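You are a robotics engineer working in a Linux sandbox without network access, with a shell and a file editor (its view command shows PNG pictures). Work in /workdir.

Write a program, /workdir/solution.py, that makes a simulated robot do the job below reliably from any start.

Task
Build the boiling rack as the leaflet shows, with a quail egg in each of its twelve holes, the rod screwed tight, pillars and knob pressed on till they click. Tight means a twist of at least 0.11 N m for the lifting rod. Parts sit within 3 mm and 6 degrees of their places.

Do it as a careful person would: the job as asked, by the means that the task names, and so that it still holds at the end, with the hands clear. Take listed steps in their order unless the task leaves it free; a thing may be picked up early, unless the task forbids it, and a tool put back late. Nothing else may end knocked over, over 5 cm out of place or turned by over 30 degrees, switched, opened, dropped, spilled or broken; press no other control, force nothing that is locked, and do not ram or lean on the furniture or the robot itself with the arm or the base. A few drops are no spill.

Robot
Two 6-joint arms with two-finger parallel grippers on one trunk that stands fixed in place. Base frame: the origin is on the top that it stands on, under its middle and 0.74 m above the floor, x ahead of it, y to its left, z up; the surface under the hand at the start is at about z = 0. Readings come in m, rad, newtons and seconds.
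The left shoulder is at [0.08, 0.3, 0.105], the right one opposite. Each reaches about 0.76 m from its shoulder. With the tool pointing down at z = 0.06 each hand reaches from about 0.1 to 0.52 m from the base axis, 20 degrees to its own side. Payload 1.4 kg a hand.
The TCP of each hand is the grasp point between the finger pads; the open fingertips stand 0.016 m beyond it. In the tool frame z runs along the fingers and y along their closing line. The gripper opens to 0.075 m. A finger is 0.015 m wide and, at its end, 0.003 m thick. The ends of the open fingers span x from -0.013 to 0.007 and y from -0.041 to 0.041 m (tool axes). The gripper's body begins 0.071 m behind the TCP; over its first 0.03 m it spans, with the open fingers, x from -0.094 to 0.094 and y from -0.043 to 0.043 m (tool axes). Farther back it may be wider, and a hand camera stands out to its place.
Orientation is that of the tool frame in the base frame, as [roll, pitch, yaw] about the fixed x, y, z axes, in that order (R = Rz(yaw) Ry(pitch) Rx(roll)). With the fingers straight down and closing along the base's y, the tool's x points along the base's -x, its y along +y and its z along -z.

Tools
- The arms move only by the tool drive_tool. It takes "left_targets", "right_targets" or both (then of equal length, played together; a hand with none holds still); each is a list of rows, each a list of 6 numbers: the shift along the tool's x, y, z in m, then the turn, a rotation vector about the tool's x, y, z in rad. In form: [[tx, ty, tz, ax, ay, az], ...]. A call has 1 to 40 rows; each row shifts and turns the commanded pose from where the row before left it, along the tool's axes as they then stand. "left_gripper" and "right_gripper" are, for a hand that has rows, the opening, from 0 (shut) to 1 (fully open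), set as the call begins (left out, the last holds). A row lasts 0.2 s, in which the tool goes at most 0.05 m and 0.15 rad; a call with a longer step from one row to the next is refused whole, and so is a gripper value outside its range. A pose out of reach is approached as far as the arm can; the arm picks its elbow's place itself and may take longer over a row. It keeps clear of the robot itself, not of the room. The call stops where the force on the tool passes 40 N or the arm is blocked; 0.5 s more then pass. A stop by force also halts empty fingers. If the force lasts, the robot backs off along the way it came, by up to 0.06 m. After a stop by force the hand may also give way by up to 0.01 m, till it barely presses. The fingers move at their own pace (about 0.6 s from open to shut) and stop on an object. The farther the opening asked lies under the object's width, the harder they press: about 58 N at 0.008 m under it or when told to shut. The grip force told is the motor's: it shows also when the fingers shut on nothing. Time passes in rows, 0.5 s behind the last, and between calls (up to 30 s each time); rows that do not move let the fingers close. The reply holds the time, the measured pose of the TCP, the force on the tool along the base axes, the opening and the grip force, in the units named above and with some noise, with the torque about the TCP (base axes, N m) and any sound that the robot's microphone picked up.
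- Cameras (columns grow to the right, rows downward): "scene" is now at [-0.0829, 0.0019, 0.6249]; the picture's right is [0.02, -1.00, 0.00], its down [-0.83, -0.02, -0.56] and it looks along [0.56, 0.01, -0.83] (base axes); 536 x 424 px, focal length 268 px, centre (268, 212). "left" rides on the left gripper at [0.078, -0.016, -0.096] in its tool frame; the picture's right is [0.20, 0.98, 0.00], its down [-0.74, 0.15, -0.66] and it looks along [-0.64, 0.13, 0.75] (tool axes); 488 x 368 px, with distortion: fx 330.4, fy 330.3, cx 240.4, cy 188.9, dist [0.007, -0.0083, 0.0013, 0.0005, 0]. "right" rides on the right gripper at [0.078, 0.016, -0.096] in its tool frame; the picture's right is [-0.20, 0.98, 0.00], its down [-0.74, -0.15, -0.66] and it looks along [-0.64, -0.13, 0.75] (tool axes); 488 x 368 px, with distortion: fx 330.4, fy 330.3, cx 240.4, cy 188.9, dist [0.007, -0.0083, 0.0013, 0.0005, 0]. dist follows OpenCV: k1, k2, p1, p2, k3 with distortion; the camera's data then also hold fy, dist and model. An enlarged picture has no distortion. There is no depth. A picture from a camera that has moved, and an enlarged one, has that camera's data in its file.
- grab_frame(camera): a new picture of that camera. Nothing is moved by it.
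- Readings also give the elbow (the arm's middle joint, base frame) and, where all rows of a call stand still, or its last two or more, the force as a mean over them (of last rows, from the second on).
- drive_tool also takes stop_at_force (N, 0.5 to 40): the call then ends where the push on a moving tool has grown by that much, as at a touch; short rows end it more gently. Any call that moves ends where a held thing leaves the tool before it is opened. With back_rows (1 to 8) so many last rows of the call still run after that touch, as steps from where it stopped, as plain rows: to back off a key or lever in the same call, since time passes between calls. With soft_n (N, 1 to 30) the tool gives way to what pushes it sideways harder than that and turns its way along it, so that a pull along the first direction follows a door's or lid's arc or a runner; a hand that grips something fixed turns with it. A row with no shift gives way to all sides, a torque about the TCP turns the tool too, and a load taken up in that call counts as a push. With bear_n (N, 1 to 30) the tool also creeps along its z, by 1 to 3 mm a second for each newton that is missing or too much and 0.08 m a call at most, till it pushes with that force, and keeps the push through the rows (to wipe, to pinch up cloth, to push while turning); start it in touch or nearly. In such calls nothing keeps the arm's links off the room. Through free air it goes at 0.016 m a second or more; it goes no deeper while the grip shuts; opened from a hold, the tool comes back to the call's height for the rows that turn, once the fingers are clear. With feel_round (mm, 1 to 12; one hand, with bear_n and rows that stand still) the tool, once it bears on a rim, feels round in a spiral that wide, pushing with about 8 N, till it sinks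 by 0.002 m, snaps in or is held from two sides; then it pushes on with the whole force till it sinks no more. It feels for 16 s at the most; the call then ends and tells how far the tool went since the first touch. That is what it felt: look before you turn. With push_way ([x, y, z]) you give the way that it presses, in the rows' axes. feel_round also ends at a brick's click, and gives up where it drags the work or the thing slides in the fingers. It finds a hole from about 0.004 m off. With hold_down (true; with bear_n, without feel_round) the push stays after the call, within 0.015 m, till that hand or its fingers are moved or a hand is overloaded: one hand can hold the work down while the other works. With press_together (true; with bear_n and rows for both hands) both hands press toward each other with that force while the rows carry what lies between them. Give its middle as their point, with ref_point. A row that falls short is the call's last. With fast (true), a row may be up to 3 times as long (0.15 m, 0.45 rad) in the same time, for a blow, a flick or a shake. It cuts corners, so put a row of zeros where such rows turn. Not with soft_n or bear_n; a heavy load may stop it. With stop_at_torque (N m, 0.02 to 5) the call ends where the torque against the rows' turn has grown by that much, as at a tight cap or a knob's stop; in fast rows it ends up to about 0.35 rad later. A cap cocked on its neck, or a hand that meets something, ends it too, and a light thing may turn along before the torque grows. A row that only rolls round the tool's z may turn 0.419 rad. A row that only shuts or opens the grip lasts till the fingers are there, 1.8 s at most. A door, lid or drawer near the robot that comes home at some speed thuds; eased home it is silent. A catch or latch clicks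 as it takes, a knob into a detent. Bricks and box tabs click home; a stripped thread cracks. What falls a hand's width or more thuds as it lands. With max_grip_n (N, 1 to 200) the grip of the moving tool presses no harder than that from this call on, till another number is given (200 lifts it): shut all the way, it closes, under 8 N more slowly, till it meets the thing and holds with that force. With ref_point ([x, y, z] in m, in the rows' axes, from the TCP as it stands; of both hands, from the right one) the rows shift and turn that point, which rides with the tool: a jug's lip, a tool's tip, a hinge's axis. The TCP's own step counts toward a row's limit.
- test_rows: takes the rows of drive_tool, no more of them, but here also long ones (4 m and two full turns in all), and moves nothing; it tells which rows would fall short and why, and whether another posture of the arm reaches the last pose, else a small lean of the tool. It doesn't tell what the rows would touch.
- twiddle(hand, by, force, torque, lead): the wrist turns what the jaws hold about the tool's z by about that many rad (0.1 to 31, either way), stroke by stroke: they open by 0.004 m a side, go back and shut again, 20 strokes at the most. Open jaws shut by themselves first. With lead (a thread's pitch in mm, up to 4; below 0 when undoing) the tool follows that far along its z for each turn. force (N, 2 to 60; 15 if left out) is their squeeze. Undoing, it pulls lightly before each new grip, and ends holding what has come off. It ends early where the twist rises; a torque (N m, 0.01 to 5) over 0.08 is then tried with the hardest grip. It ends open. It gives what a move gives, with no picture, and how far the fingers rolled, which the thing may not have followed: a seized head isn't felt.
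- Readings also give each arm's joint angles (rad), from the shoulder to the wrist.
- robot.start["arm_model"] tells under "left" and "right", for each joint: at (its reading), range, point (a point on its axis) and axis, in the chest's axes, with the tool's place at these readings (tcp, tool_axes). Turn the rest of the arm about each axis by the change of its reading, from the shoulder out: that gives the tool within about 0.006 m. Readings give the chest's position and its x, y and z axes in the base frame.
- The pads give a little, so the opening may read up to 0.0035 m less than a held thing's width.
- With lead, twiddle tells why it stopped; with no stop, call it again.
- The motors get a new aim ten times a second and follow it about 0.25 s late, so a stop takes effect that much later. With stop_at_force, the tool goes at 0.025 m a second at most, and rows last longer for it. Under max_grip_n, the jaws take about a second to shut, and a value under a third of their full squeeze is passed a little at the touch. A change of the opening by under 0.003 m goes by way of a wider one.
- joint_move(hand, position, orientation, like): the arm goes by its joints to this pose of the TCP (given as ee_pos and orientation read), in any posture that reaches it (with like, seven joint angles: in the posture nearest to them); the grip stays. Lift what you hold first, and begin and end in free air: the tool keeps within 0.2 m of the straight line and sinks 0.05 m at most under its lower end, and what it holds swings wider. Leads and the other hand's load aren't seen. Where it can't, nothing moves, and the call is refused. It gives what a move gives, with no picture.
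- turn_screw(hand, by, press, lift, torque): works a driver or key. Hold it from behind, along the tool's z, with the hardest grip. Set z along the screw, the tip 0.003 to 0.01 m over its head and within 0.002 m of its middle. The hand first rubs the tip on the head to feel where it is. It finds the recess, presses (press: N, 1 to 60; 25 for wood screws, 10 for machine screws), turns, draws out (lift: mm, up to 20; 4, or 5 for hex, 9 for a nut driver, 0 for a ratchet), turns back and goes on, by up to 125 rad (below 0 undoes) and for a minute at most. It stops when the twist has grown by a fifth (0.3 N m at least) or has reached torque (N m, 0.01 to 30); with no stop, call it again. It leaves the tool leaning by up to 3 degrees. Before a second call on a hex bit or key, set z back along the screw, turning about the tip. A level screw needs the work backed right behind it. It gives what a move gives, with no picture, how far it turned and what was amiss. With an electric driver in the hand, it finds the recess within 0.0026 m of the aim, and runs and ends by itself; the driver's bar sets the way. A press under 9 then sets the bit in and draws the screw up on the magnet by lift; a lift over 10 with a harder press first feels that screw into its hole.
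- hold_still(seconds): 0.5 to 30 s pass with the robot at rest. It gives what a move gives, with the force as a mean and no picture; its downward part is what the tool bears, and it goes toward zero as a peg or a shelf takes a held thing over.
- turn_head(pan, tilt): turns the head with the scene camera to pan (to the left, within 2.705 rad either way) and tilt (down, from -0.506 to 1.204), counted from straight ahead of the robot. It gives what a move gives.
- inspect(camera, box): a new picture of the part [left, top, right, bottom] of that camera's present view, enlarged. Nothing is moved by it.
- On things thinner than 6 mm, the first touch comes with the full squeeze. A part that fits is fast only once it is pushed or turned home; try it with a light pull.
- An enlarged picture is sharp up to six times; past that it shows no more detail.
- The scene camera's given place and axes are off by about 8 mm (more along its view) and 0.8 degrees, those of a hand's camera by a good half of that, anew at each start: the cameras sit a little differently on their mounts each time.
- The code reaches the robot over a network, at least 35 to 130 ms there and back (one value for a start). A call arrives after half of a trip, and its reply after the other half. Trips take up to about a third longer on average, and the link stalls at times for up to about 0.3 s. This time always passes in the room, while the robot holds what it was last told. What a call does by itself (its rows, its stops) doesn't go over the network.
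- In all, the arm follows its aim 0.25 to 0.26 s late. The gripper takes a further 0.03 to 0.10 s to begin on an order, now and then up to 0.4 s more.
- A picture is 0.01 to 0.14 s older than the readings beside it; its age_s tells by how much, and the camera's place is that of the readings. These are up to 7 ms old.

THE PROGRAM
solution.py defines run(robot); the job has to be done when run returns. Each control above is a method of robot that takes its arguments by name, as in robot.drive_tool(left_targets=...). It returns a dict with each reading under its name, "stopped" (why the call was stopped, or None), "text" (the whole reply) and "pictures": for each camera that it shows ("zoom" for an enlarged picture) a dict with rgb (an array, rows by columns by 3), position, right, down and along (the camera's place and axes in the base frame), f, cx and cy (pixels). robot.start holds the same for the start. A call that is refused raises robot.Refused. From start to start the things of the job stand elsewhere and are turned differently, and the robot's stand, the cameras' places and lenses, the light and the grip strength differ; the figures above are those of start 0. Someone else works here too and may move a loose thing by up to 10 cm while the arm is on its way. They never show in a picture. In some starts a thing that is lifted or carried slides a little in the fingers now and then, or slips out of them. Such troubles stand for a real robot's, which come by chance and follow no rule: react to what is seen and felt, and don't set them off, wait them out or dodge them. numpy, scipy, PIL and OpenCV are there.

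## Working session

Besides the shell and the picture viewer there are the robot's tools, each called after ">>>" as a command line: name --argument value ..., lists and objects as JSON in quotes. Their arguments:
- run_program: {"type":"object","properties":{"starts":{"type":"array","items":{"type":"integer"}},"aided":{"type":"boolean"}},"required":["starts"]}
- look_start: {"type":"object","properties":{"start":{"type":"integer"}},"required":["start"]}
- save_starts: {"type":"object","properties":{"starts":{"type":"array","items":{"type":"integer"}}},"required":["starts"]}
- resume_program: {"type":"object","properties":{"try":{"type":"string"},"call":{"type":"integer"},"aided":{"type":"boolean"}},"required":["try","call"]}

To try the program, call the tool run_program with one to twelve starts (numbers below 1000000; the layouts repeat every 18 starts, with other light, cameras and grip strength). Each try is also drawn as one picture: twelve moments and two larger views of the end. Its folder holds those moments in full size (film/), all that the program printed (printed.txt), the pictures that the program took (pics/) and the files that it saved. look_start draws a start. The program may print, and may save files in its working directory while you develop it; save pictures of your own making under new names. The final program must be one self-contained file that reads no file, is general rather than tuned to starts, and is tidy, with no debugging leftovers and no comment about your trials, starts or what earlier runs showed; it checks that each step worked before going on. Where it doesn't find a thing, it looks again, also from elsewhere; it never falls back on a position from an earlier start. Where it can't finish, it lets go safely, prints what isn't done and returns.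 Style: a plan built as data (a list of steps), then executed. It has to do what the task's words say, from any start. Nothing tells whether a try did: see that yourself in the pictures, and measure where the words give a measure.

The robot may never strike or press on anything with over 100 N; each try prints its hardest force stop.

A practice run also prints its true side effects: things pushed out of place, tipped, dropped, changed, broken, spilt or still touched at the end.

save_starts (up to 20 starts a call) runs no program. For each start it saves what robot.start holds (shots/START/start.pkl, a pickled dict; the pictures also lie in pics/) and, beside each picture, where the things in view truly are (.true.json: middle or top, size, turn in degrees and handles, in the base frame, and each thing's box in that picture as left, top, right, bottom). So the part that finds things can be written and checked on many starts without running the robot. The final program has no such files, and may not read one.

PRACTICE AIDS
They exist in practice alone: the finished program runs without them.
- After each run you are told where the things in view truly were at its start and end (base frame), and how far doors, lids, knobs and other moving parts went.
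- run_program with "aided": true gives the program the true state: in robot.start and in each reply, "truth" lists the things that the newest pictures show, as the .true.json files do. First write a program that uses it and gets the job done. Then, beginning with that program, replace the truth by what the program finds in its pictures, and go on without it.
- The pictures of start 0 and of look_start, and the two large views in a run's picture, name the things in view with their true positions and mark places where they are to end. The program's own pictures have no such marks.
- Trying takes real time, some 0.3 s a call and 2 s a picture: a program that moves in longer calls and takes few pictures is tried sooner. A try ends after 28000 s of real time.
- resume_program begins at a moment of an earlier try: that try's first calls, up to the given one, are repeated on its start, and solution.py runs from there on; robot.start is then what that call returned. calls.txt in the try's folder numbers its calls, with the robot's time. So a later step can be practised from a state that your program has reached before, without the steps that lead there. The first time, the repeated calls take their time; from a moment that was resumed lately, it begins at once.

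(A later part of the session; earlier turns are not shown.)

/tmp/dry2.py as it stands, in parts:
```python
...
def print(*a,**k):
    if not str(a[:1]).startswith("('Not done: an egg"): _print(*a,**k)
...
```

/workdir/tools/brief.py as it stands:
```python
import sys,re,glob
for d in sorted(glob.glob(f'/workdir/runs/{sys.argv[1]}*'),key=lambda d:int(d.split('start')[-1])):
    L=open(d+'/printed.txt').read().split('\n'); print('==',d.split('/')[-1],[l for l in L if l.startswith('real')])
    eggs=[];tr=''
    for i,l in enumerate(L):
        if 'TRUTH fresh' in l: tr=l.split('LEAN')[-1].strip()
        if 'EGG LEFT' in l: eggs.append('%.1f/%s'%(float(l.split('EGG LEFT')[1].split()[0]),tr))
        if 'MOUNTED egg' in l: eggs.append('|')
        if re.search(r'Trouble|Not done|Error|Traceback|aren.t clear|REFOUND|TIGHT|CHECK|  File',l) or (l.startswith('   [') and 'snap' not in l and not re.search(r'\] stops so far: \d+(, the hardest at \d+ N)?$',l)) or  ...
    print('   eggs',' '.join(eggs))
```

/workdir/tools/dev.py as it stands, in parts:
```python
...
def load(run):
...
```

>>> run_program --starts '[200,201,202,203,204,205,206,207,208,209,214,215]' --aided false

```text
start 200: the program ran to its end; ended at 1147 s after 800 calls; force stops 0; side effects: none; picture: runs/026_start200/film.png
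truly, at the start (base frame, m): egg rack base middle [0.359, 0.04, 0.016], turned -83.0 degrees; upper egg tier middle [0.434, 0.254, 0.01], turned -76.0 degrees; fresh quail egg middle [0.233, 0.329, 0.023], turned 128.0 degrees; fresh quail egg middle [0.283, 0.33, 0.023], turned 140.0 degrees; fresh quail egg middle [0.234, 0.279, 0.023], turned 50.0 degrees; fresh quail egg middle [0.284, 0.279, 0.023], turned -176.0 degrees; fresh quail egg middle [0.235, 0.229, 0.023], turned 6.0 degrees; fresh quail egg middle [0.285, 0.229, 0.023], turned -146.0 degrees; fresh quail egg middle [0.157, -0.117, 0.023], turned 10.0 degrees; fresh quail egg middle [0.205, -0.105, 0.023], turned 16.0 degrees; fresh quail egg middle [0.169, -0.166, 0.023], turned 19.0 degrees; fresh quail egg middle [0.218, -0.153, 0.023], turned 125.0 degrees; fresh quail egg middle [0.182, -0.214, 0.023], turned -126.0 degrees; fresh quail egg middle [0.23, -0.202, 0.023], turned 75.0 degrees; rack pillar middle [0.221, 0.002, 0.028], turned -28.0 degrees; rack pillar middle [0.19, -0.047, 0.028], turned -133.0 degrees
truly, at the end (base frame, m): egg rack base middle [0.359, 0.04, 0.016], turned -87.0 degrees; upper egg tier middle [0.358, 0.041, 0.071], turned -87.0 degrees; fresh quail egg middle [0.316, 0.063, 0.073], turned 26.0 degrees; fresh quail egg middle [0.356, 0.089, 0.073], turned -77.0 degrees; fresh quail egg middle [0.316, 0.062, 0.024], turned -76.0 degrees; fresh quail egg middle [0.399, 0.067, 0.073], turned 167.0 degrees; fresh quail egg middle [0.401, 0.019, 0.073], turned 50.0 degrees; fresh quail egg middle [0.361, -0.007, 0.073], turned 84.0 degrees; fresh quail egg middle [0.318, 0.015, 0.073], turned 108.0 degrees; rack pillar middle [0.426, 0.043, 0.043], turned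 5.0 degrees; rack pillar middle [0.327, -0.02, 0.043], turned -130.0 degrees; rack pillar middle [0.322, 0.097, 0.043], turned 119.0 degrees; lifting rod middle [0.359, 0.04, 0.078], turned -54.0 degrees; rack knob middle [0.359, 0.04, 0.143], turned -3.0 degrees; pot support arm middle [0.285, 0.459, 0.073], turned -90.0 degrees; pot support arm middle [0.34, 0.459, 0.073], turned -90.0 degrees

start 201: the program ran to its end; ended at 1150 s after 819 calls; force stops 0; side effects: none; picture: runs/026_start201/film.png
truly, at the start (base frame, m): egg rack base middle [0.273, -0.07, 0.016], turned -94.0 degrees; upper egg tier middle [0.443, 0.14, 0.01], turned -104.0 degrees; fresh quail egg middle [0.226, 0.193, 0.023], turned 114.0 degrees; fresh quail egg middle [0.275, 0.182, 0.023], turned 126.0 degrees; fresh quail egg middle [0.215, 0.144, 0.023], turned 37.0 degrees; fresh quail egg middle [0.264, 0.133, 0.023], turned 170.0 degrees; fresh quail egg middle [0.204, 0.095, 0.023], turned -7.0 degrees; fresh quail egg middle [0.253, 0.084, 0.023], turned -159.0 degrees; fresh quail egg middle [0.236, -0.242, 0.023], turned -2.0 degrees; fresh quail egg middle [0.286, -0.241, 0.023], turned 3.0 degrees; fresh quail egg middle [0.238, -0.292, 0.023], turned 7.0 degrees; fresh quail egg middle [0.288, -0.291, 0.023], turned 112.0 degrees; fresh quail egg middle [0.239, -0.342, 0.023], turned -138.0 degrees; fresh quail egg middle [0.289, -0.341, 0.023], turned 63.0 degrees; rack pillar middle [0.119, -0.189, 0.028], turned -175.0 degrees; rack pillar middle [0.634, -0.324, 0.028], turned -79.0 degrees
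truly, at the end (base frame, m): egg rack base middle [0.272, -0.071, 0.016], turned -99.0 degrees; upper egg tier middle [0.271, -0.07, 0.071], turned 142.0 degrees; fresh quail egg middle [0.227, -0.088, 0.073], turned -66.0 degrees; fresh quail egg middle [0.264, -0.118, 0.073], turned 131.0 degrees; fresh quail egg middle [0.316, -0.053, 0.073], turned -47.0 degrees; fresh quail egg middle [0.309, -0.1, 0.073], turned 160.0 degrees; fresh quail egg middle [0.279, -0.023, 0.073], turned -123.0 degrees; fresh quail egg middle [0.234, -0.041, 0.073], turned 179.0 degrees; rack pillar middle [0.229, -0.124, 0.043], turned -74.0 degrees; rack pillar middle [0.247, -0.008, 0.043], turned 71.0 degrees; lifting rod middle [0.272, -0.071, 0.078], turned -73.0 degrees; rack knob middle [0.272, -0.071, 0.143], turned 30.0 degrees; pot support arm middle [0.285, 0.359, 0.073], turned -90.0 degrees; pot support arm middle [0.34, 0.359, 0.073], turned -90.0 degrees; pot support arm middle [0.395, 0.359, 0.073], turned -90.0 degrees; arm holder middle [0.34, 0.355, 0.026], turned -90.0 degrees

start 202: the program ran to its end; ended at 1111 s after 830 calls; force stops 0; side effects: none; picture: runs/026_start202/film.png
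truly, at the start (base frame, m): egg rack base middle [0.347, -0.042, 0.016], turned -89.0 degrees; upper egg tier middle [0.445, 0.193, 0.01], turned 69.0 degrees; fresh quail egg middle [0.219, 0.213, 0.023], turned 103.0 degrees; fresh quail egg middle [0.264, 0.193, 0.023], turned 115.0 degrees; fresh quail egg middle [0.198, 0.167, 0.023], turned 26.0 degrees; fresh quail egg middle [0.244, 0.147, 0.023], turned 159.0 degrees; fresh quail egg middle [0.178, 0.121, 0.023], turned -19.0 degrees; fresh quail egg middle [0.224, 0.101, 0.023], turned -170.0 degrees; fresh quail egg middle [0.195, -0.236, 0.023], turned 17.0 degrees; fresh quail egg middle [0.241, -0.218, 0.023], turned 23.0 degrees; fresh quail egg middle [0.213, -0.283, 0.023], turned 26.0 degrees; fresh quail egg middle [0.26, -0.264, 0.023], turned 132.0 degrees; fresh quail egg middle [0.231, -0.329, 0.023], turned -119.0 degrees; fresh quail egg middle [0.278, -0.311, 0.023], turned 82.0 degrees; rack pillar middle [0.237, -0.104, 0.028], turned 174.0 degrees; rack pillar middle [0.346, -0.337, 0.028], turned 180.0 degrees
truly, at the end (base frame, m): egg rack base middle [0.347, -0.043, 0.016], turned -94.0 degrees; upper egg tier middle [0.347, -0.044, 0.071], turned 26.0 degrees; fresh quail egg middle [0.304, -0.065, 0.073], turned -23.0 degrees; fresh quail egg middle [0.35, 0.004, 0.073], turned -82.0 degrees; fresh quail egg middle [0.344, -0.092, 0.073], turned 42.0 degrees; fresh quail egg middle [0.387, -0.071, 0.073], turned 54.0 degrees; fresh quail egg middle [0.39, -0.023, 0.073], turned 40.0 degrees; fresh quail egg middle [0.307, -0.017, 0.073], turned 21.0 degrees; rack pillar middle [0.316, 0.018, 0.043], turned -124.0 degrees; rack pillar middle [0.309, -0.1, 0.043], turned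 -44.0 degrees; lifting rod middle [0.347, -0.043, 0.078], turned -59.0 degrees; rack knob middle [0.347, -0.043, 0.143], turned 87.0 degrees; pot support arm middle [0.285, 0.359, 0.073], turned -90.0 degrees; pot support arm middle [0.34, 0.359, 0.073], turned -90.0 degrees; pot support arm middle [0.395, 0.359, 0.073], turned -90.0 degrees; arm holder middle [0.34, 0.355, 0.026], turned -90.0 degrees

start 203: the program ran to its end; ended at 1218 s after 995 calls; force stops 0; side effects: none; picture: runs/026_start203/film.png
truly, at the start (base frame, m): egg rack base middle [0.345, -0.244, 0.016], turned -94.0 degrees; upper egg tier middle [0.433, -0.02, 0.01], turned -89.0 degrees; fresh quail egg middle [0.147, -0.037, 0.023], turned 94.0 degrees; fresh quail egg middle [0.189, -0.064, 0.023], turned 106.0 degrees; fresh quail egg middle [0.12, -0.079, 0.023], turned 17.0 degrees; fresh quail egg middle [0.162, -0.106, 0.023], turned 150.0 degrees; fresh quail egg middle [0.093, -0.121, 0.023], turned -27.0 degrees; fresh quail egg middle [0.136, -0.148, 0.023], turned -179.0 degrees; fresh quail egg middle [0.158, -0.421, 0.023], turned 6.0 degrees; fresh quail egg middle [0.207, -0.412, 0.023], turned 12.0 degrees; fresh quail egg middle [0.167, -0.47, 0.023], turned 16.0 degrees; fresh quail egg middle [0.216, -0.461, 0.023], turned 121.0 degrees; fresh quail egg middle [0.176, -0.519, 0.023], turned -130.0 degrees; fresh quail egg middle [0.225, -0.51, 0.023], turned 71.0 degrees; rack pillar middle [0.444, -0.533, 0.036], turned 77.0 degrees; rack pillar middle [0.299, -0.385, 0.028], turned 45.0 degrees
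truly, at the end (base frame, m): egg rack base middle [0.345, -0.243, 0.016], turned -101.0 degrees; upper egg tier middle [0.344, -0.243, 0.071], turned -101.0 degrees; fresh quail egg middle [0.299, -0.259, 0.073], turned 11.0 degrees; fresh quail egg middle [0.308, -0.212, 0.073], turned -164.0 degrees; fresh quail egg middle [0.335, -0.29, 0.073], turned -86.0 degrees; fresh quail egg middle [0.38, -0.274, 0.073], turned -110.0 degrees; fresh quail egg middle [0.353, -0.196, 0.073], turned -152.0 degrees; fresh quail egg middle [0.389, -0.227, 0.073], turned 27.0 degrees; rack pillar middle [0.411, -0.256, 0.043], turned 65.0 degrees; lifting rod middle [0.345, -0.243, 0.078], turned -52.0 degrees; rack knob middle [0.345, -0.243, 0.143], turned 143.0 degrees; small gas cylinder middle [0.341, 0.33, 0.089], turned -90.0 degrees; pot support arm middle [0.285, 0.159, 0.073], turned -90.0 degrees; pot support arm middle [0.34, 0.159, 0.073], turned -90.0 degrees; pulp egg holder middle [0.191, -0.463, 0.007], turned -80.0 degrees; pot support arm middle [0.395, 0.159, 0.073], turned -90.0 degrees

start 204: the program ran to its end; ended at 1037 s after 748 calls; force stops 0; side effects: none; picture: runs/026_start204/film.png
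truly, at the start (base frame, m): egg rack base middle [0.269, 0.027, 0.016], turned -72.0 degrees; upper egg tier middle [0.45, 0.285, 0.01], turned -89.0 degrees; fresh quail egg middle [0.233, 0.277, 0.023], turned 116.0 degrees; fresh quail egg middle [0.282, 0.268, 0.023], turned 128.0 degrees; fresh quail egg middle [0.223, 0.228, 0.023], turned 39.0 degrees; fresh quail egg middle [0.272, 0.219, 0.023], turned 172.0 degrees; fresh quail egg middle [0.214, 0.179, 0.023], turned -6.0 degrees; fresh quail egg middle [0.263, 0.17, 0.023], turned -157.0 degrees; fresh quail egg middle [0.232, -0.114, 0.023], turned -2.0 degrees; fresh quail egg middle [0.282, -0.112, 0.023], turned 4.0 degrees; fresh quail egg middle [0.234, -0.164, 0.023], turned 8.0 degrees; fresh quail egg middle [0.284, -0.162, 0.023], turned 113.0 degrees; fresh quail egg middle [0.237, -0.214, 0.023], turned -137.0 degrees; fresh quail egg middle [0.286, -0.212, 0.023], turned 64.0 degrees; rack pillar middle [0.472, 0.108, 0.028], turned -137.0 degrees; rack pillar middle [0.363, -0.31, 0.028], turned 129.0 degrees
truly, at the end (base frame, m): egg rack base middle [0.269, 0.026, 0.016], turned -77.0 degrees; upper egg tier middle [0.269, 0.026, 0.071], turned -76.0 degrees; fresh quail egg middle [0.257, 0.073, 0.073], turned -72.0 degrees; fresh quail egg middle [0.223, 0.04, 0.073], turned 58.0 degrees; fresh quail egg middle [0.315, 0.013, 0.073], turned 23.0 degrees; fresh quail egg middle [0.303, 0.059, 0.073], turned -120.0 degrees; fresh quail egg middle [0.234, -0.007, 0.073], turned -142.0 degrees; fresh quail egg middle [0.28, -0.02, 0.073], turned 66.0 degrees; rack pillar middle [0.222, 0.076, 0.043], turned 162.0 degrees; rack pillar middle [0.335, 0.042, 0.043], turned 173.0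 degrees; lifting rod middle [0.269, 0.026, 0.078], turned -26.0 degrees; rack knob middle [0.269, 0.026, 0.143], turned -28.0 degrees; pot support arm middle [0.285, 0.459, 0.073], turned -90.0 degrees; pot support arm middle [0.34, 0.459, 0.073], turned -90.0 degrees; pot support arm middle [0.395, 0.459, 0.073], turned -90.0 degrees; pulp egg holder middle [0.246, 0.221, 0.007], turned -101.0 degrees

start 205: the program ran to its end; ended at 1008 s after 760 calls; force stops 0; side effects: none; picture: runs/026_start205/film.png
truly, at the start (base frame, m): egg rack base middle [0.238, -0.058, 0.016], turned -70.0 degrees; upper egg tier middle [0.435, 0.196, 0.01], turned -98.0 degrees; fresh quail egg middle [0.192, 0.204, 0.023], turned 108.0 degrees; fresh quail egg middle [0.24, 0.188, 0.023], turned 120.0 degrees; fresh quail egg middle [0.176, 0.157, 0.023], turned 30.0 degrees; fresh quail egg middle [0.223, 0.141, 0.023], turned 164.0 degrees; fresh quail egg middle [0.16, 0.11, 0.023], turned -14.0 degrees; fresh quail egg middle [0.207, 0.094, 0.023], turned -165.0 degrees; fresh quail egg middle [0.197, -0.236, 0.023], turned 10.0 degrees; fresh quail egg middle [0.246, -0.224, 0.023], turned 16.0 degrees; fresh quail egg middle [0.209, -0.284, 0.023], turned 19.0 degrees; fresh quail egg middle [0.258, -0.272, 0.023], turned 125.0 degrees; fresh quail egg middle [0.222, -0.333, 0.023], turned -126.0 degrees; fresh quail egg middle [0.27, -0.321, 0.023], turned 75.0 degrees; rack pillar middle [0.383, -0.134, 0.028], turned 1.0 degrees; rack pillar middle [0.362, -0.334, 0.028], turned 162.0 degrees
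truly, at the end (base frame, m): egg rack base middle [0.238, -0.059, 0.016], turned -77.0 degrees; upper egg tier middle [0.238, -0.059, 0.071], turned 163.0 degrees; fresh quail egg middle [0.203, -0.092, 0.073], turned -42.0 degrees; fresh quail egg middle [0.249, -0.106, 0.073], turned 46.0 degrees; fresh quail egg middle [0.192, -0.045, 0.073], turned 126.0 degrees; fresh quail egg middle [0.273, -0.026, 0.073], turned 147.0 degrees; fresh quail egg middle [0.227, -0.012, 0.073], turned 22.0 degrees; rack pillar middle [0.191, -0.01, 0.043], turned 29.0 degrees; rack pillar middle [0.218, -0.124, 0.043], turned 179.0 degrees; lifting rod middle [0.238, -0.059, 0.078], turned -77.0 degrees; rack knob middle [0.238, -0.059, 0.143], turned -160.0 degrees; pot support arm middle [0.285, 0.359, 0.073], turned -90.0 degrees; pot support arm middle [0.34, 0.359, 0.073], turned -90.0 degrees; pot support arm middle [0.395, 0.359, 0.073], turned -90.0 degrees; arm holder middle [0.34, 0.355, 0.026], turned -90.0 degrees; pulp egg holder middle [0.232, -0.277, 0.007], turned -76.0 degrees

start 206: the program ran to its end; ended at 1227 s after 744 calls; force stops 0; side effects: none; picture: runs/026_start206/film.png
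truly, at the start (base frame, m): egg rack base middle [0.216, 0.052, 0.016], turned 87.0 degrees; upper egg tier middle [0.439, 0.266, 0.01], turned 2.0 degrees; fresh quail egg middle [0.153, 0.287, 0.023], turned 161.0 degrees; fresh quail egg middle [0.194, 0.315, 0.023], turned 173.0 degrees; fresh quail egg middle [0.182, 0.245, 0.023], turned 84.0 degrees; fresh quail egg middle [0.223, 0.274, 0.023], turned -143.0 degrees; fresh quail egg middle [0.21, 0.204, 0.023], turned 40.0 degrees; fresh quail egg middle [0.251, 0.233, 0.023], turned -112.0 degrees; fresh quail egg middle [0.231, -0.104, 0.023], turned 9.0 degrees; fresh quail egg middle [0.28, -0.092, 0.023], turned 15.0 degrees; fresh quail egg middle [0.243, -0.152, 0.023], turned 18.0 degrees; fresh quail egg middle [0.292, -0.141, 0.023], turned 124.0 degrees; fresh quail egg middle [0.254, -0.201, 0.023], turned -127.0 degrees; fresh quail egg middle [0.303, -0.19, 0.023], turned 74.0 degrees; rack pillar middle [0.528, 0.154, 0.028], turned 71.0 degrees; rack pillar middle [0.522, -0.154, 0.028], turned 29.0 degrees
truly, at the end (base frame, m): egg rack base middle [0.215, 0.051, 0.016], turned 80.0 degrees; upper egg tier middle [0.215, 0.052, 0.071], turned -40.0 degrees; fresh quail egg middle [0.178, 0.083, 0.073], turned -68.0 degrees; fresh quail egg middle [0.223, 0.099, 0.073], turned -105.0 degrees; fresh quail egg middle [0.17, 0.035, 0.073], turned -10.0 degrees; fresh quail egg middle [0.26, 0.068, 0.073], turned -151.0 degrees; fresh quail egg middle [0.26, 0.068, 0.024], turned -41.0 degrees; fresh quail egg middle [0.207, 0.005, 0.073], turned -49.0 degrees; fresh quail egg middle [0.207, 0.004, 0.024], turned -43.0 degrees; fresh quail egg middle [0.252, 0.021, 0.073], turned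 -7.0 degrees; rack pillar middle [0.259, 0.103, 0.043], turned -12.0 degrees; rack pillar middle [0.148, 0.062, 0.043], turned -115.0 degrees; rack pillar middle [0.239, -0.013, 0.043], turned 84.0 degrees; lifting rod middle [0.215, 0.051, 0.078], turned -32.0 degrees; rack knob middle [0.215, 0.051, 0.143], turned -70.0 degrees; pot support arm middle [0.285, 0.459, 0.073], turned -90.0 degrees

start 207: the program ran to its end; ended at 1070 s after 734 calls; force stops 0; side effects: none; picture: runs/026_start207/film.png
truly, at the start (base frame, m): egg rack base middle [0.226, -0.072, 0.016], turned 150.0 degrees; upper egg tier middle [0.446, 0.139, 0.01], turned 101.0 degrees; fresh quail egg middle [0.194, 0.219, 0.023], turned 107.0 degrees; fresh quail egg middle [0.241, 0.202, 0.023], turned 119.0 degrees; fresh quail egg middle [0.177, 0.172, 0.023], turned 30.0 degrees; fresh quail egg middle [0.224, 0.155, 0.023], turned 163.0 degrees; fresh quail egg middle [0.16, 0.125, 0.023], turned -15.0 degrees; fresh quail egg middle [0.207, 0.108, 0.023], turned -166.0 degrees; fresh quail egg middle [0.25, -0.215, 0.023], turned -4.0 degrees; fresh quail egg middle [0.3, -0.215, 0.023], turned 2.0 degrees; fresh quail egg middle [0.25, -0.265, 0.023], turned 5.0 degrees; fresh quail egg middle [0.3, -0.265, 0.023], turned 111.0 degrees; fresh quail egg middle [0.25, -0.315, 0.023], turned -140.0 degrees; fresh quail egg middle [0.3, -0.315, 0.023], turned 61.0 degrees; rack pillar middle [0.508, -0.091, 0.028], turned 148.0 degrees; rack pillar middle [0.393, -0.05, 0.028], turned -41.0 degrees
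truly, at the end (base frame, m): egg rack base middle [0.224, -0.073, 0.016], turned 144.0 degrees; upper egg tier middle [0.224, -0.072, 0.071], turned 24.0 degrees; fresh quail egg middle [0.219, -0.12, 0.073], turned 74.0 degrees; fresh quail egg middle [0.18, -0.092, 0.073], turned -14.0 degrees; fresh quail egg middle [0.229, -0.024, 0.073], turned -108.0 degrees; fresh quail egg middle [0.219, -0.121, 0.024], turned 7.0 degrees; fresh quail egg middle [0.263, -0.1, 0.073], turned 68.0 degrees; fresh quail egg middle [0.185, -0.044, 0.073], turned 73.0 degrees; fresh quail egg middle [0.268, -0.053, 0.073], turned 69.0 degrees; rack pillar middle [0.184, -0.128, 0.043], turned -101.0 degrees; rack pillar middle [0.196, -0.011, 0.043], turned -18.0 degrees; lifting rod middle [0.224, -0.073, 0.078], turned -40.0 degrees; rack knob middle [0.224, -0.073, 0.143], turned -53.0 degrees; pot support arm middle [0.285, 0.359, 0.073], turned -90.0 degrees; pot support arm middle [0.34, 0.359, 0.073], turned -90.0 degrees; pot support arm middle [0.395, 0.359, 0.073], turned -90.0 degrees

start 208: the program ran to its end; ended at 1092 s after 788 calls; force stops 0; side effects: none; picture: runs/026_start208/film.png
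truly, at the start (base frame, m): egg rack base middle [0.253, 0.033, 0.016], turned 161.0 degrees; upper egg tier middle [0.441, 0.299, 0.01], turned -99.0 degrees; fresh quail egg middle [0.248, 0.334, 0.023], turned 114.0 degrees; fresh quail egg middle [0.297, 0.322, 0.023], turned 126.0 degrees; fresh quail egg middle [0.237, 0.285, 0.023], turned 36.0 degrees; fresh quail egg middle [0.285, 0.274, 0.023], turned 169.0 degrees; fresh quail egg middle [0.225, 0.237, 0.023], turned -8.0 degrees; fresh quail egg middle [0.274, 0.225, 0.023], turned -160.0 degrees; fresh quail egg middle [0.27, -0.149, 0.023], turned -1.0 degrees; fresh quail egg middle [0.32, -0.147, 0.023], turned 4.0 degrees; fresh quail egg middle [0.272, -0.199, 0.023], turned 8.0 degrees; fresh quail egg middle [0.322, -0.197, 0.023], turned 113.0 degrees; fresh quail egg middle [0.275, -0.249, 0.023], turned -137.0 degrees; fresh quail egg middle [0.324, -0.247, 0.023], turned 64.0 degrees; rack pillar middle [0.512, -0.227, 0.028], turned 96.0 degrees; rack pillar middle [0.483, 0.04, 0.028], turned -5.0 degrees
truly, at the end (base frame, m): egg rack base middle [0.252, 0.035, 0.016], turned 154.0 degrees; upper egg tier middle [0.252, 0.035, 0.071], turned 154.0 degrees; fresh quail egg middle [0.209, 0.056, 0.073], turned 42.0 degrees; fresh quail egg middle [0.248, 0.083, 0.073], turned -101.0 degrees; fresh quail egg middle [0.212, 0.008, 0.073], turned -62.0 degrees; fresh quail egg middle [0.295, 0.014, 0.073], turned -149.0 degrees; fresh quail egg middle [0.256, -0.013, 0.073], turned -100.0 degrees; fresh quail egg middle [0.292, 0.062, 0.073], turned -161.0 degrees; fresh quail egg middle [0.255, -0.013, 0.024], turned 90.0 degrees; fresh quail egg middle [0.295, 0.013, 0.024],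 turned -16.0 degrees; rack pillar middle [0.32, 0.039, 0.043], turned 116.0 degrees; rack pillar middle [0.222, -0.026, 0.043], turned -67.0 degrees; lifting rod middle [0.252, 0.035, 0.078], turned -58.0 degrees; rack knob middle [0.252, 0.035, 0.143], turned 95.0 degrees; pot support arm middle [0.285, 0.459, 0.073], turned -90.0 degrees; pot support arm middle [0.34, 0.459, 0.073], turned -90.0 degrees

start 209: the program ran to its end; ended at 1164 s after 764 calls; force stops 0; side effects: none; picture: runs/026_start209/film.png
truly, at the start (base frame, m): egg rack base middle [0.384, -0.046, 0.016], turned -153.0 degrees; upper egg tier middle [0.452, 0.178, 0.01], turned -86.0 degrees; fresh quail egg middle [0.15, 0.157, 0.023], turned 105.0 degrees; fresh quail egg middle [0.197, 0.138, 0.023], turned 117.0 degrees; fresh quail egg middle [0.131, 0.111, 0.023], turned 27.0 degrees; fresh quail egg middle [0.178, 0.092, 0.023], turned 161.0 degrees; fresh quail egg middle [0.112, 0.064, 0.023], turned -17.0 degrees; fresh quail egg middle [0.159, 0.046, 0.023], turned -169.0 degrees; fresh quail egg middle [0.155, -0.107, 0.023], turned 11.0 degrees; fresh quail egg middle [0.203, -0.094, 0.023], turned 17.0 degrees; fresh quail egg middle [0.168, -0.155, 0.023], turned 20.0 degrees; fresh quail egg middle [0.216, -0.143, 0.023], turned 125.0 degrees; fresh quail egg middle [0.181, -0.204, 0.023], turned -125.0 degrees; fresh quail egg middle [0.229, -0.191, 0.023], turned 76.0 degrees; rack pillar middle [0.491, -0.219, 0.028], turned -40.0 degrees; rack pillar middle [0.522, -0.004, 0.028], turned -146.0 degrees
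truly, at the end (base frame, m): egg rack base middle [0.384, -0.045, 0.016], turned -155.0 degrees; upper egg tier middle [0.384, -0.044, 0.071], turned -155.0 degrees; fresh quail egg middle [0.388, 0.003, 0.073], turned -25.0 degrees; fresh quail egg middle [0.344, -0.017, 0.073], turned 20.0 degrees; fresh quail egg middle [0.344, -0.017, 0.024], turned 125.0 degrees; fresh quail egg middle [0.34, -0.065, 0.073], turned 61.0 degrees; fresh quail egg middle [0.423, -0.072, 0.073], turned -123.0 degrees; fresh quail egg middle [0.38, -0.092, 0.073], turned -154.0 degrees; fresh quail egg middle [0.427, -0.024, 0.073], turned -80.0 degrees; fresh quail egg middle [0.38, -0.092, 0.024], turned 119.0 degrees; rack pillar middle [0.423, 0.011, 0.043], turned 30.0 degrees; rack pillar middle [0.316, -0.039, 0.043], turned 166.0 degrees; lifting rod middle [0.384, -0.045, 0.078], turned -34.0 degrees; rack knob middle [0.384, -0.045, 0.143], turned 155.0 degrees; pot support arm middle [0.285, 0.359, 0.073], turned -90.0 degrees; pot support arm middle [0.34, 0.359, 0.073], turned -90.0 degrees

start 214: the program ran to its end; ended at 740 s after 614 calls; force stops 0; side effects: none; picture: runs/026_start214/film.png
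truly, at the start (base frame, m): egg rack base middle [0.17, 0.012, 0.016], turned -90.0 degrees; upper egg tier middle [0.434, 0.306, 0.01], turned -96.0 degrees; fresh quail egg middle [0.248, 0.265, 0.023], turned 113.0 degrees; fresh quail egg middle [0.296, 0.253, 0.023], turned 125.0 degrees; fresh quail egg middle [0.236, 0.216, 0.023], turned 35.0 degrees; fresh quail egg middle [0.284, 0.204, 0.023], turned 169.0 degrees; fresh quail egg middle [0.224, 0.168, 0.023], turned -9.0 degrees; fresh quail egg middle [0.272, 0.156, 0.023], turned -160.0 degrees; fresh quail egg middle [0.303, -0.163, 0.023], turned -2.0 degrees; fresh quail egg middle [0.353, -0.161, 0.023], turned 4.0 degrees; fresh quail egg middle [0.304, -0.213, 0.023], turned 7.0 degrees; fresh quail egg middle [0.355, -0.211, 0.023], turned 112.0 degrees; fresh quail egg middle [0.306, -0.263, 0.023], turned -138.0 degrees; fresh quail egg middle [0.356, -0.261, 0.023], turned 63.0 degrees; rack pillar middle [0.191, -0.107, 0.028], turned 55.0 degrees; rack pillar middle [0.373, -0.017, 0.028], turned 24.0 degrees
truly, at the end (base frame, m): egg rack base middle [0.17, 0.012, 0.016], turned -90.0 degrees; upper egg tier middle [0.434, 0.306, 0.01], turned -96.0 degrees; fresh quail egg middle [0.248, 0.265, 0.023], turned 113.0 degrees; fresh quail egg middle [0.296, 0.253, 0.023], turned 125.0 degrees; fresh quail egg middle [0.236, 0.216, 0.023], turned 35.0 degrees; fresh quail egg middle [0.284, 0.204, 0.023], turned 169.0 degrees; fresh quail egg middle [0.224, 0.168, 0.023], turned -9.0 degrees; fresh quail egg middle [0.272, 0.156, 0.023], turned -160.0 degrees; fresh quail egg middle [0.303, -0.163, 0.023], turned -2.0 degrees; fresh quail egg middle [0.353, -0.161, 0.023], turned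 4.0 degrees; fresh quail egg middle [0.304, -0.213, 0.023], turned 7.0 degrees; fresh quail egg middle [0.355, -0.211, 0.023], turned 112.0 degrees; fresh quail egg middle [0.306, -0.263, 0.023], turned -138.0 degrees; fresh quail egg middle [0.356, -0.261, 0.023], turned 63.0 degrees; rack pillar middle [0.191, -0.107, 0.028], turned 55.0 degrees; rack pillar middle [0.373, -0.017, 0.028], turned 24.0 degrees

start 215: the program ran to its end; ended at 1121 s after 818 calls; force stops 0; side effects: none; picture: runs/026_start215/film.png
truly, at the start (base frame, m): egg rack base middle [0.339, -0.051, 0.016], turned -157.0 degrees; upper egg tier middle [0.425, 0.152, 0.01], turned -90.0 degrees; fresh quail egg middle [0.249, 0.21, 0.023], turned 109.0 degrees; fresh quail egg middle [0.297, 0.195, 0.023], turned 121.0 degrees; fresh quail egg middle [0.234, 0.162, 0.023], turned 31.0 degrees; fresh quail egg middle [0.281, 0.147, 0.023], turned 165.0 degrees; fresh quail egg middle [0.218, 0.115, 0.023], turned -13.0 degrees; fresh quail egg middle [0.266, 0.1, 0.023], turned -164.0 degrees; fresh quail egg middle [0.255, -0.216, 0.023], turned -5.0 degrees; fresh quail egg middle [0.305, -0.217, 0.023], turned 1.0 degrees; fresh quail egg middle [0.255, -0.266, 0.023], turned 5.0 degrees; fresh quail egg middle [0.305, -0.267, 0.023], turned 110.0 degrees; fresh quail egg middle [0.255, -0.316, 0.023], turned -140.0 degrees; fresh quail egg middle [0.304, -0.317, 0.023], turned 61.0 degrees; rack pillar middle [0.359, -0.414, 0.028], turned -74.0 degrees; rack pillar middle [0.359, -0.292, 0.028], turned 63.0 degrees
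truly, at the end (base frame, m): egg rack base middle [0.34, -0.051, 0.016], turned -163.0 degrees; upper egg tier middle [0.339, -0.051, 0.071], turned -163.0 degrees; fresh quail egg middle [0.293, -0.065, 0.073], turned 46.0 degrees; fresh quail egg middle [0.35, -0.004, 0.073], turned -71.0 degrees; fresh quail egg middle [0.374, -0.084, 0.073], turned 80.0 degrees; fresh quail egg middle [0.385, -0.037, 0.073], turned 52.0 degrees; fresh quail egg middle [0.328, -0.098, 0.073], turned 52.0 degrees; fresh quail egg middle [0.304, -0.018, 0.073], turned 28.0 degrees; rack pillar middle [0.273, -0.035, 0.043], turned 2.0 degrees; rack pillar middle [0.359, -0.116, 0.043], turned 80.0 degrees; lifting rod middle [0.34, -0.051, 0.078], turned -45.0 degrees; rack knob middle [0.34, -0.051, 0.143], turned 86.0 degrees; pot support arm middle [0.285, 0.359, 0.073], turned -90.0 degrees; pot support arm middle [0.34, 0.359, 0.073], turned -90.0 degrees; pot support arm middle [0.395, 0.359, 0.073], turned -90.0 degrees; arm holder middle [0.34, 0.355, 0.026], turned -90.0 degrees
```

```bash
cd /workdir; grep -v "candidate" runs/026_start214/printed.txt | tr -s ' ' | cut -c1-190 | head -60; python3 tools/brief.py 026 150 | grep -v "^ *$" | head -50
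```

```text
 4: plate 0.988 0.074
 5: plate 0.99 0.572
 45: viewpoints left 222
 48: sight upper tier share 0.925 421 [ 5.43 33.42 -3.92 4.2 -2.89 -1.52]
 51: sight base share 0.973 425 [11.53 4.24 2.3 -1.99 -4.12 -2.09]
 54: sight base share 0.941 433 [17.85 7.26 8.62 -1.04 -4.94 0. ]
 57: sight base share 0.967 439 [ 6.65 -4.57 10.43 -3.09 -3.53 -1.26]
 60: sight upper tier share 0.964 429 [10.15 10.97 19.85 1.21 -4.1 0.26]
 63: sight base share 0.903 373 [-0.94 -8.07 20.27 -3.62 -2.82 -0.05]
 66: sight upper tier share 0.99 412 [15.04 19.63 8.12 2.87 -3.45 -1.11]
 69: sight base share 0.93 372 [10.38 -7.08 12.24 -2.24 -3.98 -0.89]
 72: sight base share 0.978 435 [ 7.58 -12.44 5.78 -3.11 -3.33 -1.35]
 75: sight upper tier share 0.996 452 [20.17 8.93 10.69 1.31 -4.09 -0.9 ]
 77: head sees base 0.988 486 [ 0.01 -0.01 0.04 -0. 0. -0. ]
 78: head sees upper tier 1.0 523 [ 0.05 -0.01 0.1 0. -0. -0.02]
 78: calibrated left misfit [4.7 3.29 2.08 4.96 2.64 3.28 3.68 1.86 4.06 2.41] off [-0.2 0.05 -0.32 4.15 -2.84 1.02] sag [-0. -0.01 -0.01 0.11 0.15 -0. ] shift [ 7.87 -11.28 -5.34] mount [ 7
 78: viewpoints right 160
 81: sight base share 1.0 431 [ 3.27 8.01 -2.12 -3.12 3.75 -2.59]
 84: sight base share 1.0 435 [10.96 0.62 -6.57 -2.98 2.11 -2.98]
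 87: sight base share 1.0 406 [24.18 -1.87 -7.95 -1.14 0.68 -2.94]
 90: sight base share 0.993 446 [13.97 1.55 -3.32 -2.08 0.75 -3.12]
 93: sight base share 0.998 434 [ 12.79 5.19 -11.49 -2.33 3.74 -3.03]
 96: sight base share 0.98 445 [12.96 1.62 -5.38 -3.32 2.3 -2.77]
 99: sight base share 0.993 414 [27.85 -3.47 -3.58 -1.76 0.14 -2.98]
 102: sight base share 0.995 414 [18.53 -3.25 -9.6 -2.65 2.48 -3.12]
 [103 drive_tool] the right upper arm leant on something, up to 21 N | stops so far: 1 | stopped in row 3 (right hand): the arm was blocked (upper arm on something outside); the commanded po
Trouble in the step 'look the table over': the right arm was stopped on its way
 [104 drive_tool] stops so far: 1
 [105 drive_tool] the right upper arm leant on something, up to 47 N | hardest press of base, trunk or arm so far: 46 N | stops so far: 2 | stopped in row 3 (right hand): the arm was blocked
 107: plate 0.99 0.574
 108: plate 0.821 0.078
 [160 drive_tool] the right upper arm leant on something, up to 36 N | hardest press of base, trunk or arm so far: 46 N | stops so far: 2
 [161 drive_tool] hardest press of base, trunk or arm so far: 46 N | stops so far: 2
 [179 drive_tool] hardest press of base, trunk or arm so far: 46 N | stops so far: 2
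 179: viewpoints right 160
 [180 drive_tool] hardest press of base, trunk or arm so far: 46 N | stops so far: 2
 [181 drive_tool] hardest press of base, trunk or arm so far: 46 N | stops so far: 2
 182: sight base share 1.0 431 [ 3.52 9.12 -1.06 -2.91 3.63 -2.57]
 [183 drive_tool] hardest press of base, trunk or arm so far: 46 N | stops so far: 2
 [184 drive_tool] hardest press of base, trunk or arm so far: 46 N | stops so far: 2
 185: sight base share 1.0 432 [10.93 0.32 -6.23 -3.01 2.12 -2.99]
 [186 drive_tool] hardest press of base, trunk or arm so far: 46 N | stops so far: 2
 [187 drive_tool] hardest press of base, trunk or arm so far: 46 N | stops so far: 2
 188: sight base share 0.998 404 [23.29 -1.53 -8.09 -1.11 0.76 -2.86]
 [189 drive_tool] hardest press of base, trunk or arm so far: 46 N | stops so far: 2
 [190 drive_tool] hardest press of base, trunk or arm so far: 46 N | stops so far: 2
 191: sight base share 0.989 444 [13.97 0.88 -3.68 -2.2 0.82 -3.28]
 [192 drive_tool] hardest press of base, trunk or arm so far: 46 N | stops so far: 2
 [193 drive_tool] hardest press of base, trunk or arm so far: 46 N | stops so far: 2
 194: sight base share 0.995 432 [ 11.94 5.57 -11.36 -2.34 3.92 -2.97]
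 [195 drive_tool] hardest press of base, trunk or arm so far: 46 N | stops so far: 2
 [196 drive_tool] hardest press of base, trunk or arm so far: 46 N | stops so far: 2
 197: sight base share 0.98 445 [13.11 1.93 -4.9 -3.3 2.27 -2.84]
 [198 drive_tool] hardest press of base, trunk or arm so far: 46 N | stops so far: 2
 [199 drive_tool] hardest press of base, trunk or arm so far: 46 N | stops so far: 2
 200: sight base share 0.99 413 [27.84 -2.87 -3.3 -1.64 0.14 -2.92]
 [201 drive_tool] hardest press of base, trunk or arm so far: 46 N | stops so far: 2
 [202 drive_tool] hardest press of base, trunk or arm so far: 46 N | stops so far: 2
 203: sight base share 0.995 414 [18.47 -4.11 -9.82 -2.77 2.5 -3.16]
 [204 drive_tool] the right upper arm leant on something, up to 45 N | hardest press of base, trunk or arm so far: 46 N | stops so far: 3 | stopped in row 3 (right hand): the arm was blocked
== 026_start200 ['real 3327 cpu 299 calls 800']
    329: travel left option 16 cost 2.342
    336: travel left option 16 cost 2.766
    589: TIGHT [-0.2 -0.98 0. ]
   eggs 0.4/ | 0.6/ | 2.2/ | 1.4/ | 1.4/ | 0.6/ | 1.1/ | 2.3/ | 0.5/ | 0.5/ | 4.2/ 1.8/ | 0.2/ |
== 026_start201 ['real 3278 cpu 284 calls 819']
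    391: travel left option 16 cost 3.083
    398: travel left option 16 cost 5.385
    647: TIGHT [ 0.44 -0.52 0. ]
   eggs 1.7/ | 0.9/ | 0.3/ | 1.3/ | 0.5/ | 2.3/ | 1.2/ | 0.4/ | 0.2/ | 0.3/ | 0.5/ | 0.9/ |
== 026_start202 ['real 3315 cpu 284 calls 830']
    642: TIGHT [0.77 0.16 0. ]
   eggs 0.5/ | 2.8/ | 0.2/ | 3.5/ | 1.7/ | 2.8/ | 0.0/ | 2.1/ | 1.6/ | 0.2/ | 2.0/ | 0.4/ |
== 026_start203 ['real 4190 cpu 536 calls 995']
    112: travel left option 16 cost 13.609
    142: travel left option 16 cost 18.712
    748: TIGHT [ 1.34 -1.24 0. ]
    [794 drive_tool] right hand out of reach, approached as far as the arm can: row 4 (row 4: the arm would meet the robot's body; short by 0.004 m and 0
    [796 drive_tool] right hand out of reach, approached as far as the arm can: row 1 (row 1: the arm would meet the robot's body; short by 0.003 m and 0
    [800 drive_tool] right hand out of reach, approached as far as the arm can: row 2 (row 2: the arm would meet the robot's body; short by 0.004 m and 0
   Trouble in the step 'stand six eggs in the upper tier': the hand is caught beside the egg
    809: REFOUND upper tier [ 0.29 -0.64 0. 0. 0. -0.22]
   eggs 0.1/ | 0.7/ | 0.7/ | 1.3/ | 1.6/ | 2.4/ | 1.9/ | 1.4/ | 2.1/ | 0.4/ | 1.4/ | 0.1/ |
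== 026_start204 ['real 3037 cpu 271 calls 748']
   Trouble in the step 'lay the upper tier on the pillars': the upper tier isn't where it should be
    360: REFOUND base [0.69 1.49 0. 0. 0. 0.12]
    364: REFOUND upper tier [-23.32 -88.76 0. 0. 0. 0.02]
    579: TIGHT [-0.11 -0.7 0. ]
   eggs 0.4/ | 0.6/ | 0.7/ | 1.0/ | 1.6/ | 0.8/ | 0.2/ | 1.3/ | 1.3/ | 0.3/ | 0.6/ | 1.0/ |
== 026_start205 ['real 2965 cpu 251 calls 760']
    590: TIGHT [ 0.31 -0.82 0. ]
   eggs 1.1/ | 0.4/ | 0.7/ | 1.5/ | 0.8/ | 0.3/ | 2.0/ | 1.4/ | 0.9/ | 0.3/ | 0.8/ | 1.1/ |
== 026_start206 ['real 3481 cpu 407 calls 744']
    541: TIGHT [-0.67 -0.29 0. ]
   eggs 2.7/ | 1.1/ | 1.2/ | 0.5/ | 0.3/ | 0.4/ | 0.5/ | 1.1/ | 0.4/ | 1.1/ | 0.8/ | 2.9/ |
== 026_start207 ['real 3063 cpu 271 calls 734']
    354: travel left option 16 cost 4.469
    554: TIGHT [-0.34 -0.67 0. ]
   eggs 0.3/ | 1.7/ | 2.1/ | 1.3/ | 0.8/ | 1.7/ | 1.1/ | 0.4/ | 1.3/ | 0.8/ | 1.7/ | 0.8/ |
== 026_start208 ['real 3166 cpu 287 calls 788']
    343: travel left option 16 cost 3.1
    609: TIGHT [-0.47 -0.21 0. ]
   eggs 0.5/ | 0.5/ | 0.3/ | 0.7/ | 0.6/ | 0.7/ | 0.8/ | 0.5/ | 0.7/ | 0.7/ | 1.2/ | 0.1/ |
== 026_start209 ['real 3486 cpu 358 calls 764']
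    114: travel right option 16 cost 2.2
    588: TIGHT [-0.19 -0.91 0. ]
   eggs 0.4/ | 0.5/ | 0.7/ | 0.8/ | 0.4/ | 0.3/ | 0.9/ | 0.6/ | 0.4/ | 0.8/ | 1.3/ | 0.3/ |
== 026_start214 ['real 2746 cpu 494 calls 614']
    [103 drive_tool] the right upper arm leant on something, up to 21 N | stops so far: 1 | stopped in row 3 (right hand): the arm was blocked (upper arm
   Trouble in the step 'look the table over': the right arm was stopped on its way
```

View /workdir/runs/026_start214/film.png

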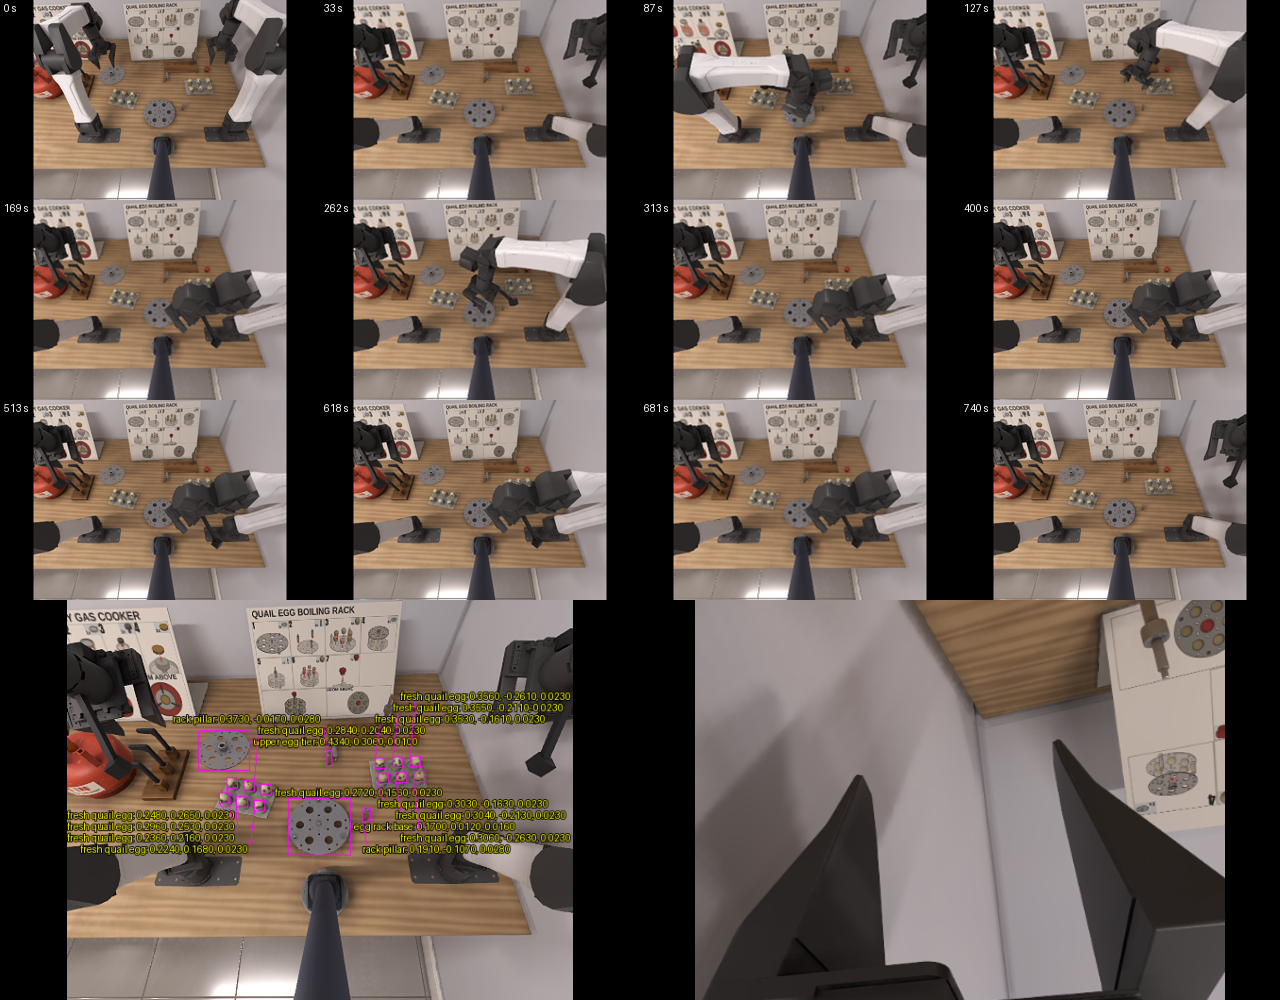

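```bash
cd /workdir; cat > /tmp/el.py <<'E'
import pickle,glob,numpy as np
np.set_printoptions(suppress=True,precision=3,linewidth=200)
L=pickle.load(open('runs/026_start214/log.pkl','rb'))
for i in (100,103,105,160,204):
    r=L[i][2]; print(i,r['right_elbow'],r['right_joint angles'],r['right_ee_pos'])
m=L[0][2]['arm_model']['right']; print(np.array(m['point']),m['at'],np.array(m['range']).T)
for f in sorted(glob.glob('runs/02[3456]_*/log.pkl')):
    L=pickle.load(open(f,'rb')); R=[r for n,k,r in L if n=='drive_tool']
    e=np.array([r['right_elbow'] for r in R]); l=np.array([r['left_elbow'] for r in R])
    i=e[:,1].argmin(); j=l[:,1].argmax(); s=int(f.split('start')[1].split('/')[0])
    if e[i,1]<-0.40 or l[j,1]>0.42: print(f[5:17],s%18,i,e[i],j,l[j])
E
python3 /tmp/el.py; cat /tmp/dA.txt /tmp/dB.txt | tr '\n' ' ' | sed 's/START/\nS/g' | sed -E 's/ [a-z][LR]-?[0-9]+:[0-3]\.[0-9]//g' | tr -s ' ' | cut -c1-250
```

```text
100 [0.0548, -0.3291, 0.366] [1.293, -0.202, 0.0, 1.937, 1.082, 1.478, 0.663] [0.0907, -0.0374, 0.1472]
103 [0.0473, -0.4066, 0.3362] [1.468, -0.508, 0.0, 2.222, 1.065, 1.806, 0.691] [0.0919, -0.1056, 0.1214]
105 [0.0489, -0.4077, 0.3338] [1.463, -0.513, 0.0, 2.171, 1.066, 1.812, 0.681] [0.0951, -0.0961, 0.1384]
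160 [-0.0269, -0.3344, 0.3427] [0.4, -0.452, 0.0, 1.602, 0.913, 1.573, 0.003] [0.3316, -0.1854, 0.3448]
204 [0.0498, -0.4086, 0.3352] [1.484, -0.51, 0.0, 2.264, 1.07, 1.871, 0.707] [0.0983, -0.1158, 0.1102]
[[ 0.06  -0.3   -0.041]
 [ 0.08  -0.3    0.   ]
 [ 0.08  -0.3    0.   ]
 [ 0.196 -0.299  0.237]
 [ 0.447 -0.297  0.259]
 [ 0.485 -0.297  0.184]
 [ 0.444 -0.297  0.15 ]] [0.00681, 0.45536, 0.0, 1.26903, 1.44618, 1.56661, 0.01326] [[-2.583 -1.536  0.     0.035 -1.536  0.035 -2.059]
 [ 3.019  2.059  0.     3.054  1.536  3.107  2.059]]
023_start57/ 3 36 [ 0.046 -0.405  0.336] 10 [0.044 0.315 0.364]
023_start72/ 0 60 [ 0.054 -0.387  0.345] 102 [0.011 0.43  0.316]
023_start77/ 5 95 [ 0.196 -0.425  0.307] 170 [-0.032  0.283  0.342]
023_start82/ 10 397 [ 0.062 -0.4    0.342] 14 [0.06  0.379 0.35 ]
024_start103 13 235 [ 0.119 -0.414  0.324] 142 [0.049 0.314 0.365]
024_start77/ 5 98 [ 0.209 -0.419  0.307] 25 [-0.036  0.285  0.342]
024_start97/ 7 39 [ 0.066 -0.407  0.337] 10 [0.056 0.365 0.357]
025_start113 5 75 [ 0.2   -0.427  0.311] 61 [-0.034  0.284  0.343]
025_start116 8 54 [ 0.048 -0.322  0.365] 90 [0.022 0.454 0.302]
025_start119 11 375 [-0.032 -0.383  0.326] 399 [-0.022  0.424  0.313]
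026_start203 5 78 [ 0.205 -0.422  0.308] 25 [-0.032  0.283  0.342]
026_start214 16 107 [ 0.048 -0.409  0.335] 12 [0.058 0.406 0.339]

S 18 travel right option 16 cost 2.29 pL36:4.4 travel left option 16 cost 0.76 stroke left [ 75. 0. 240.] eL-16:4.4 eL-16:5.8 kR30:5.6 cpu 168 
S 19 pL-48:7.9* stroke right [150. 0. 225.] eR36:4.0 eL-16:4.9 cpu 806 
S 20 pL36:4.9 travel left option 16 cost 1.47 travel left option 16 cost 1.26 travel left option 16 cost 2.35 travel left option 16 cost 1.63 stroke left [ 75. 6. 225.] eL-16:4.0 eL-16:4.3 travel left option 16 cost 1.02 eL18:5.4 cpu 328 
S 21 pR36:4.1 stroke right [165. 0. 225.] travel right option 16 cost 0.94 cpu 228 
S 22 travel left option 16 cost 1.79 stroke right [150. 0. 225.] eR42:5.5 eL-16:4.6 cpu 205 
S 23 travel right option 16 cost 3.22 pR18:4.6 eR12:4.8 eR0:4.4 TROUBLE set the rod through the hub no rod is in sight cpu 225 
S 24 stroke left [ 60. 0. 225.] travel left option 16 cost 0.99 eL-16:4.1 cpu 90 
S 25 stroke right [165. 0. 225.] eL-16:4.9 cpu 67 
S 26 pL48:5.5* stroke left [ 60. 0. 225.] eL-16:4.6 travel left option 16 cost 1.19 eL-16:6.5 kR-36:5.3* cpu 166 
S 34 pL-48:6.6* travel left option 16 cost 1.22 stroke left [ 45. 0. 225.] cpu 106 
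S 35 travel left option 16 cost 2.45 travel left option 16 cost 5.12 stroke right [150. 0. 225.] eL-8:5.1 cpu 611 
S 27 travel left option 16 cost 2.25 stroke right [165. 0. 225.] eR24:5.9 eL-16:4.2 cpu 395 
S 28 travel right option 16 cost 3.56 travel left option 16 cost 1.54 stroke left [ 60. 0. 225.] eL-16:4.1 travel left option 16 cost 1.86 travel left option 16 cost 2.07 eL-16:4.9 cpu 152 
S 29 pR30:4.9 pR42:5.4 pL36:4.4 uL18:4.2 stroke right [150. 6. 225.] cpu 494 
S 30 stroke left [ 75. 6. 225.] cpu 123 
S 31 travel left option 16 cost 3.65 stroke right [150. 0. 225.] cpu 87 
S 32 travel left option 16 cost 4.21 travel left option 16 cost 2.99 stroke left [ 30. 12. 135.] eR42:5.0 cpu 136 
S 33 uL-8:4.1 stroke left [ 75. 0. 225.] eL0:4.7 travel right option 16 cost 1.24 eL12:5.0 cpu 91 
```

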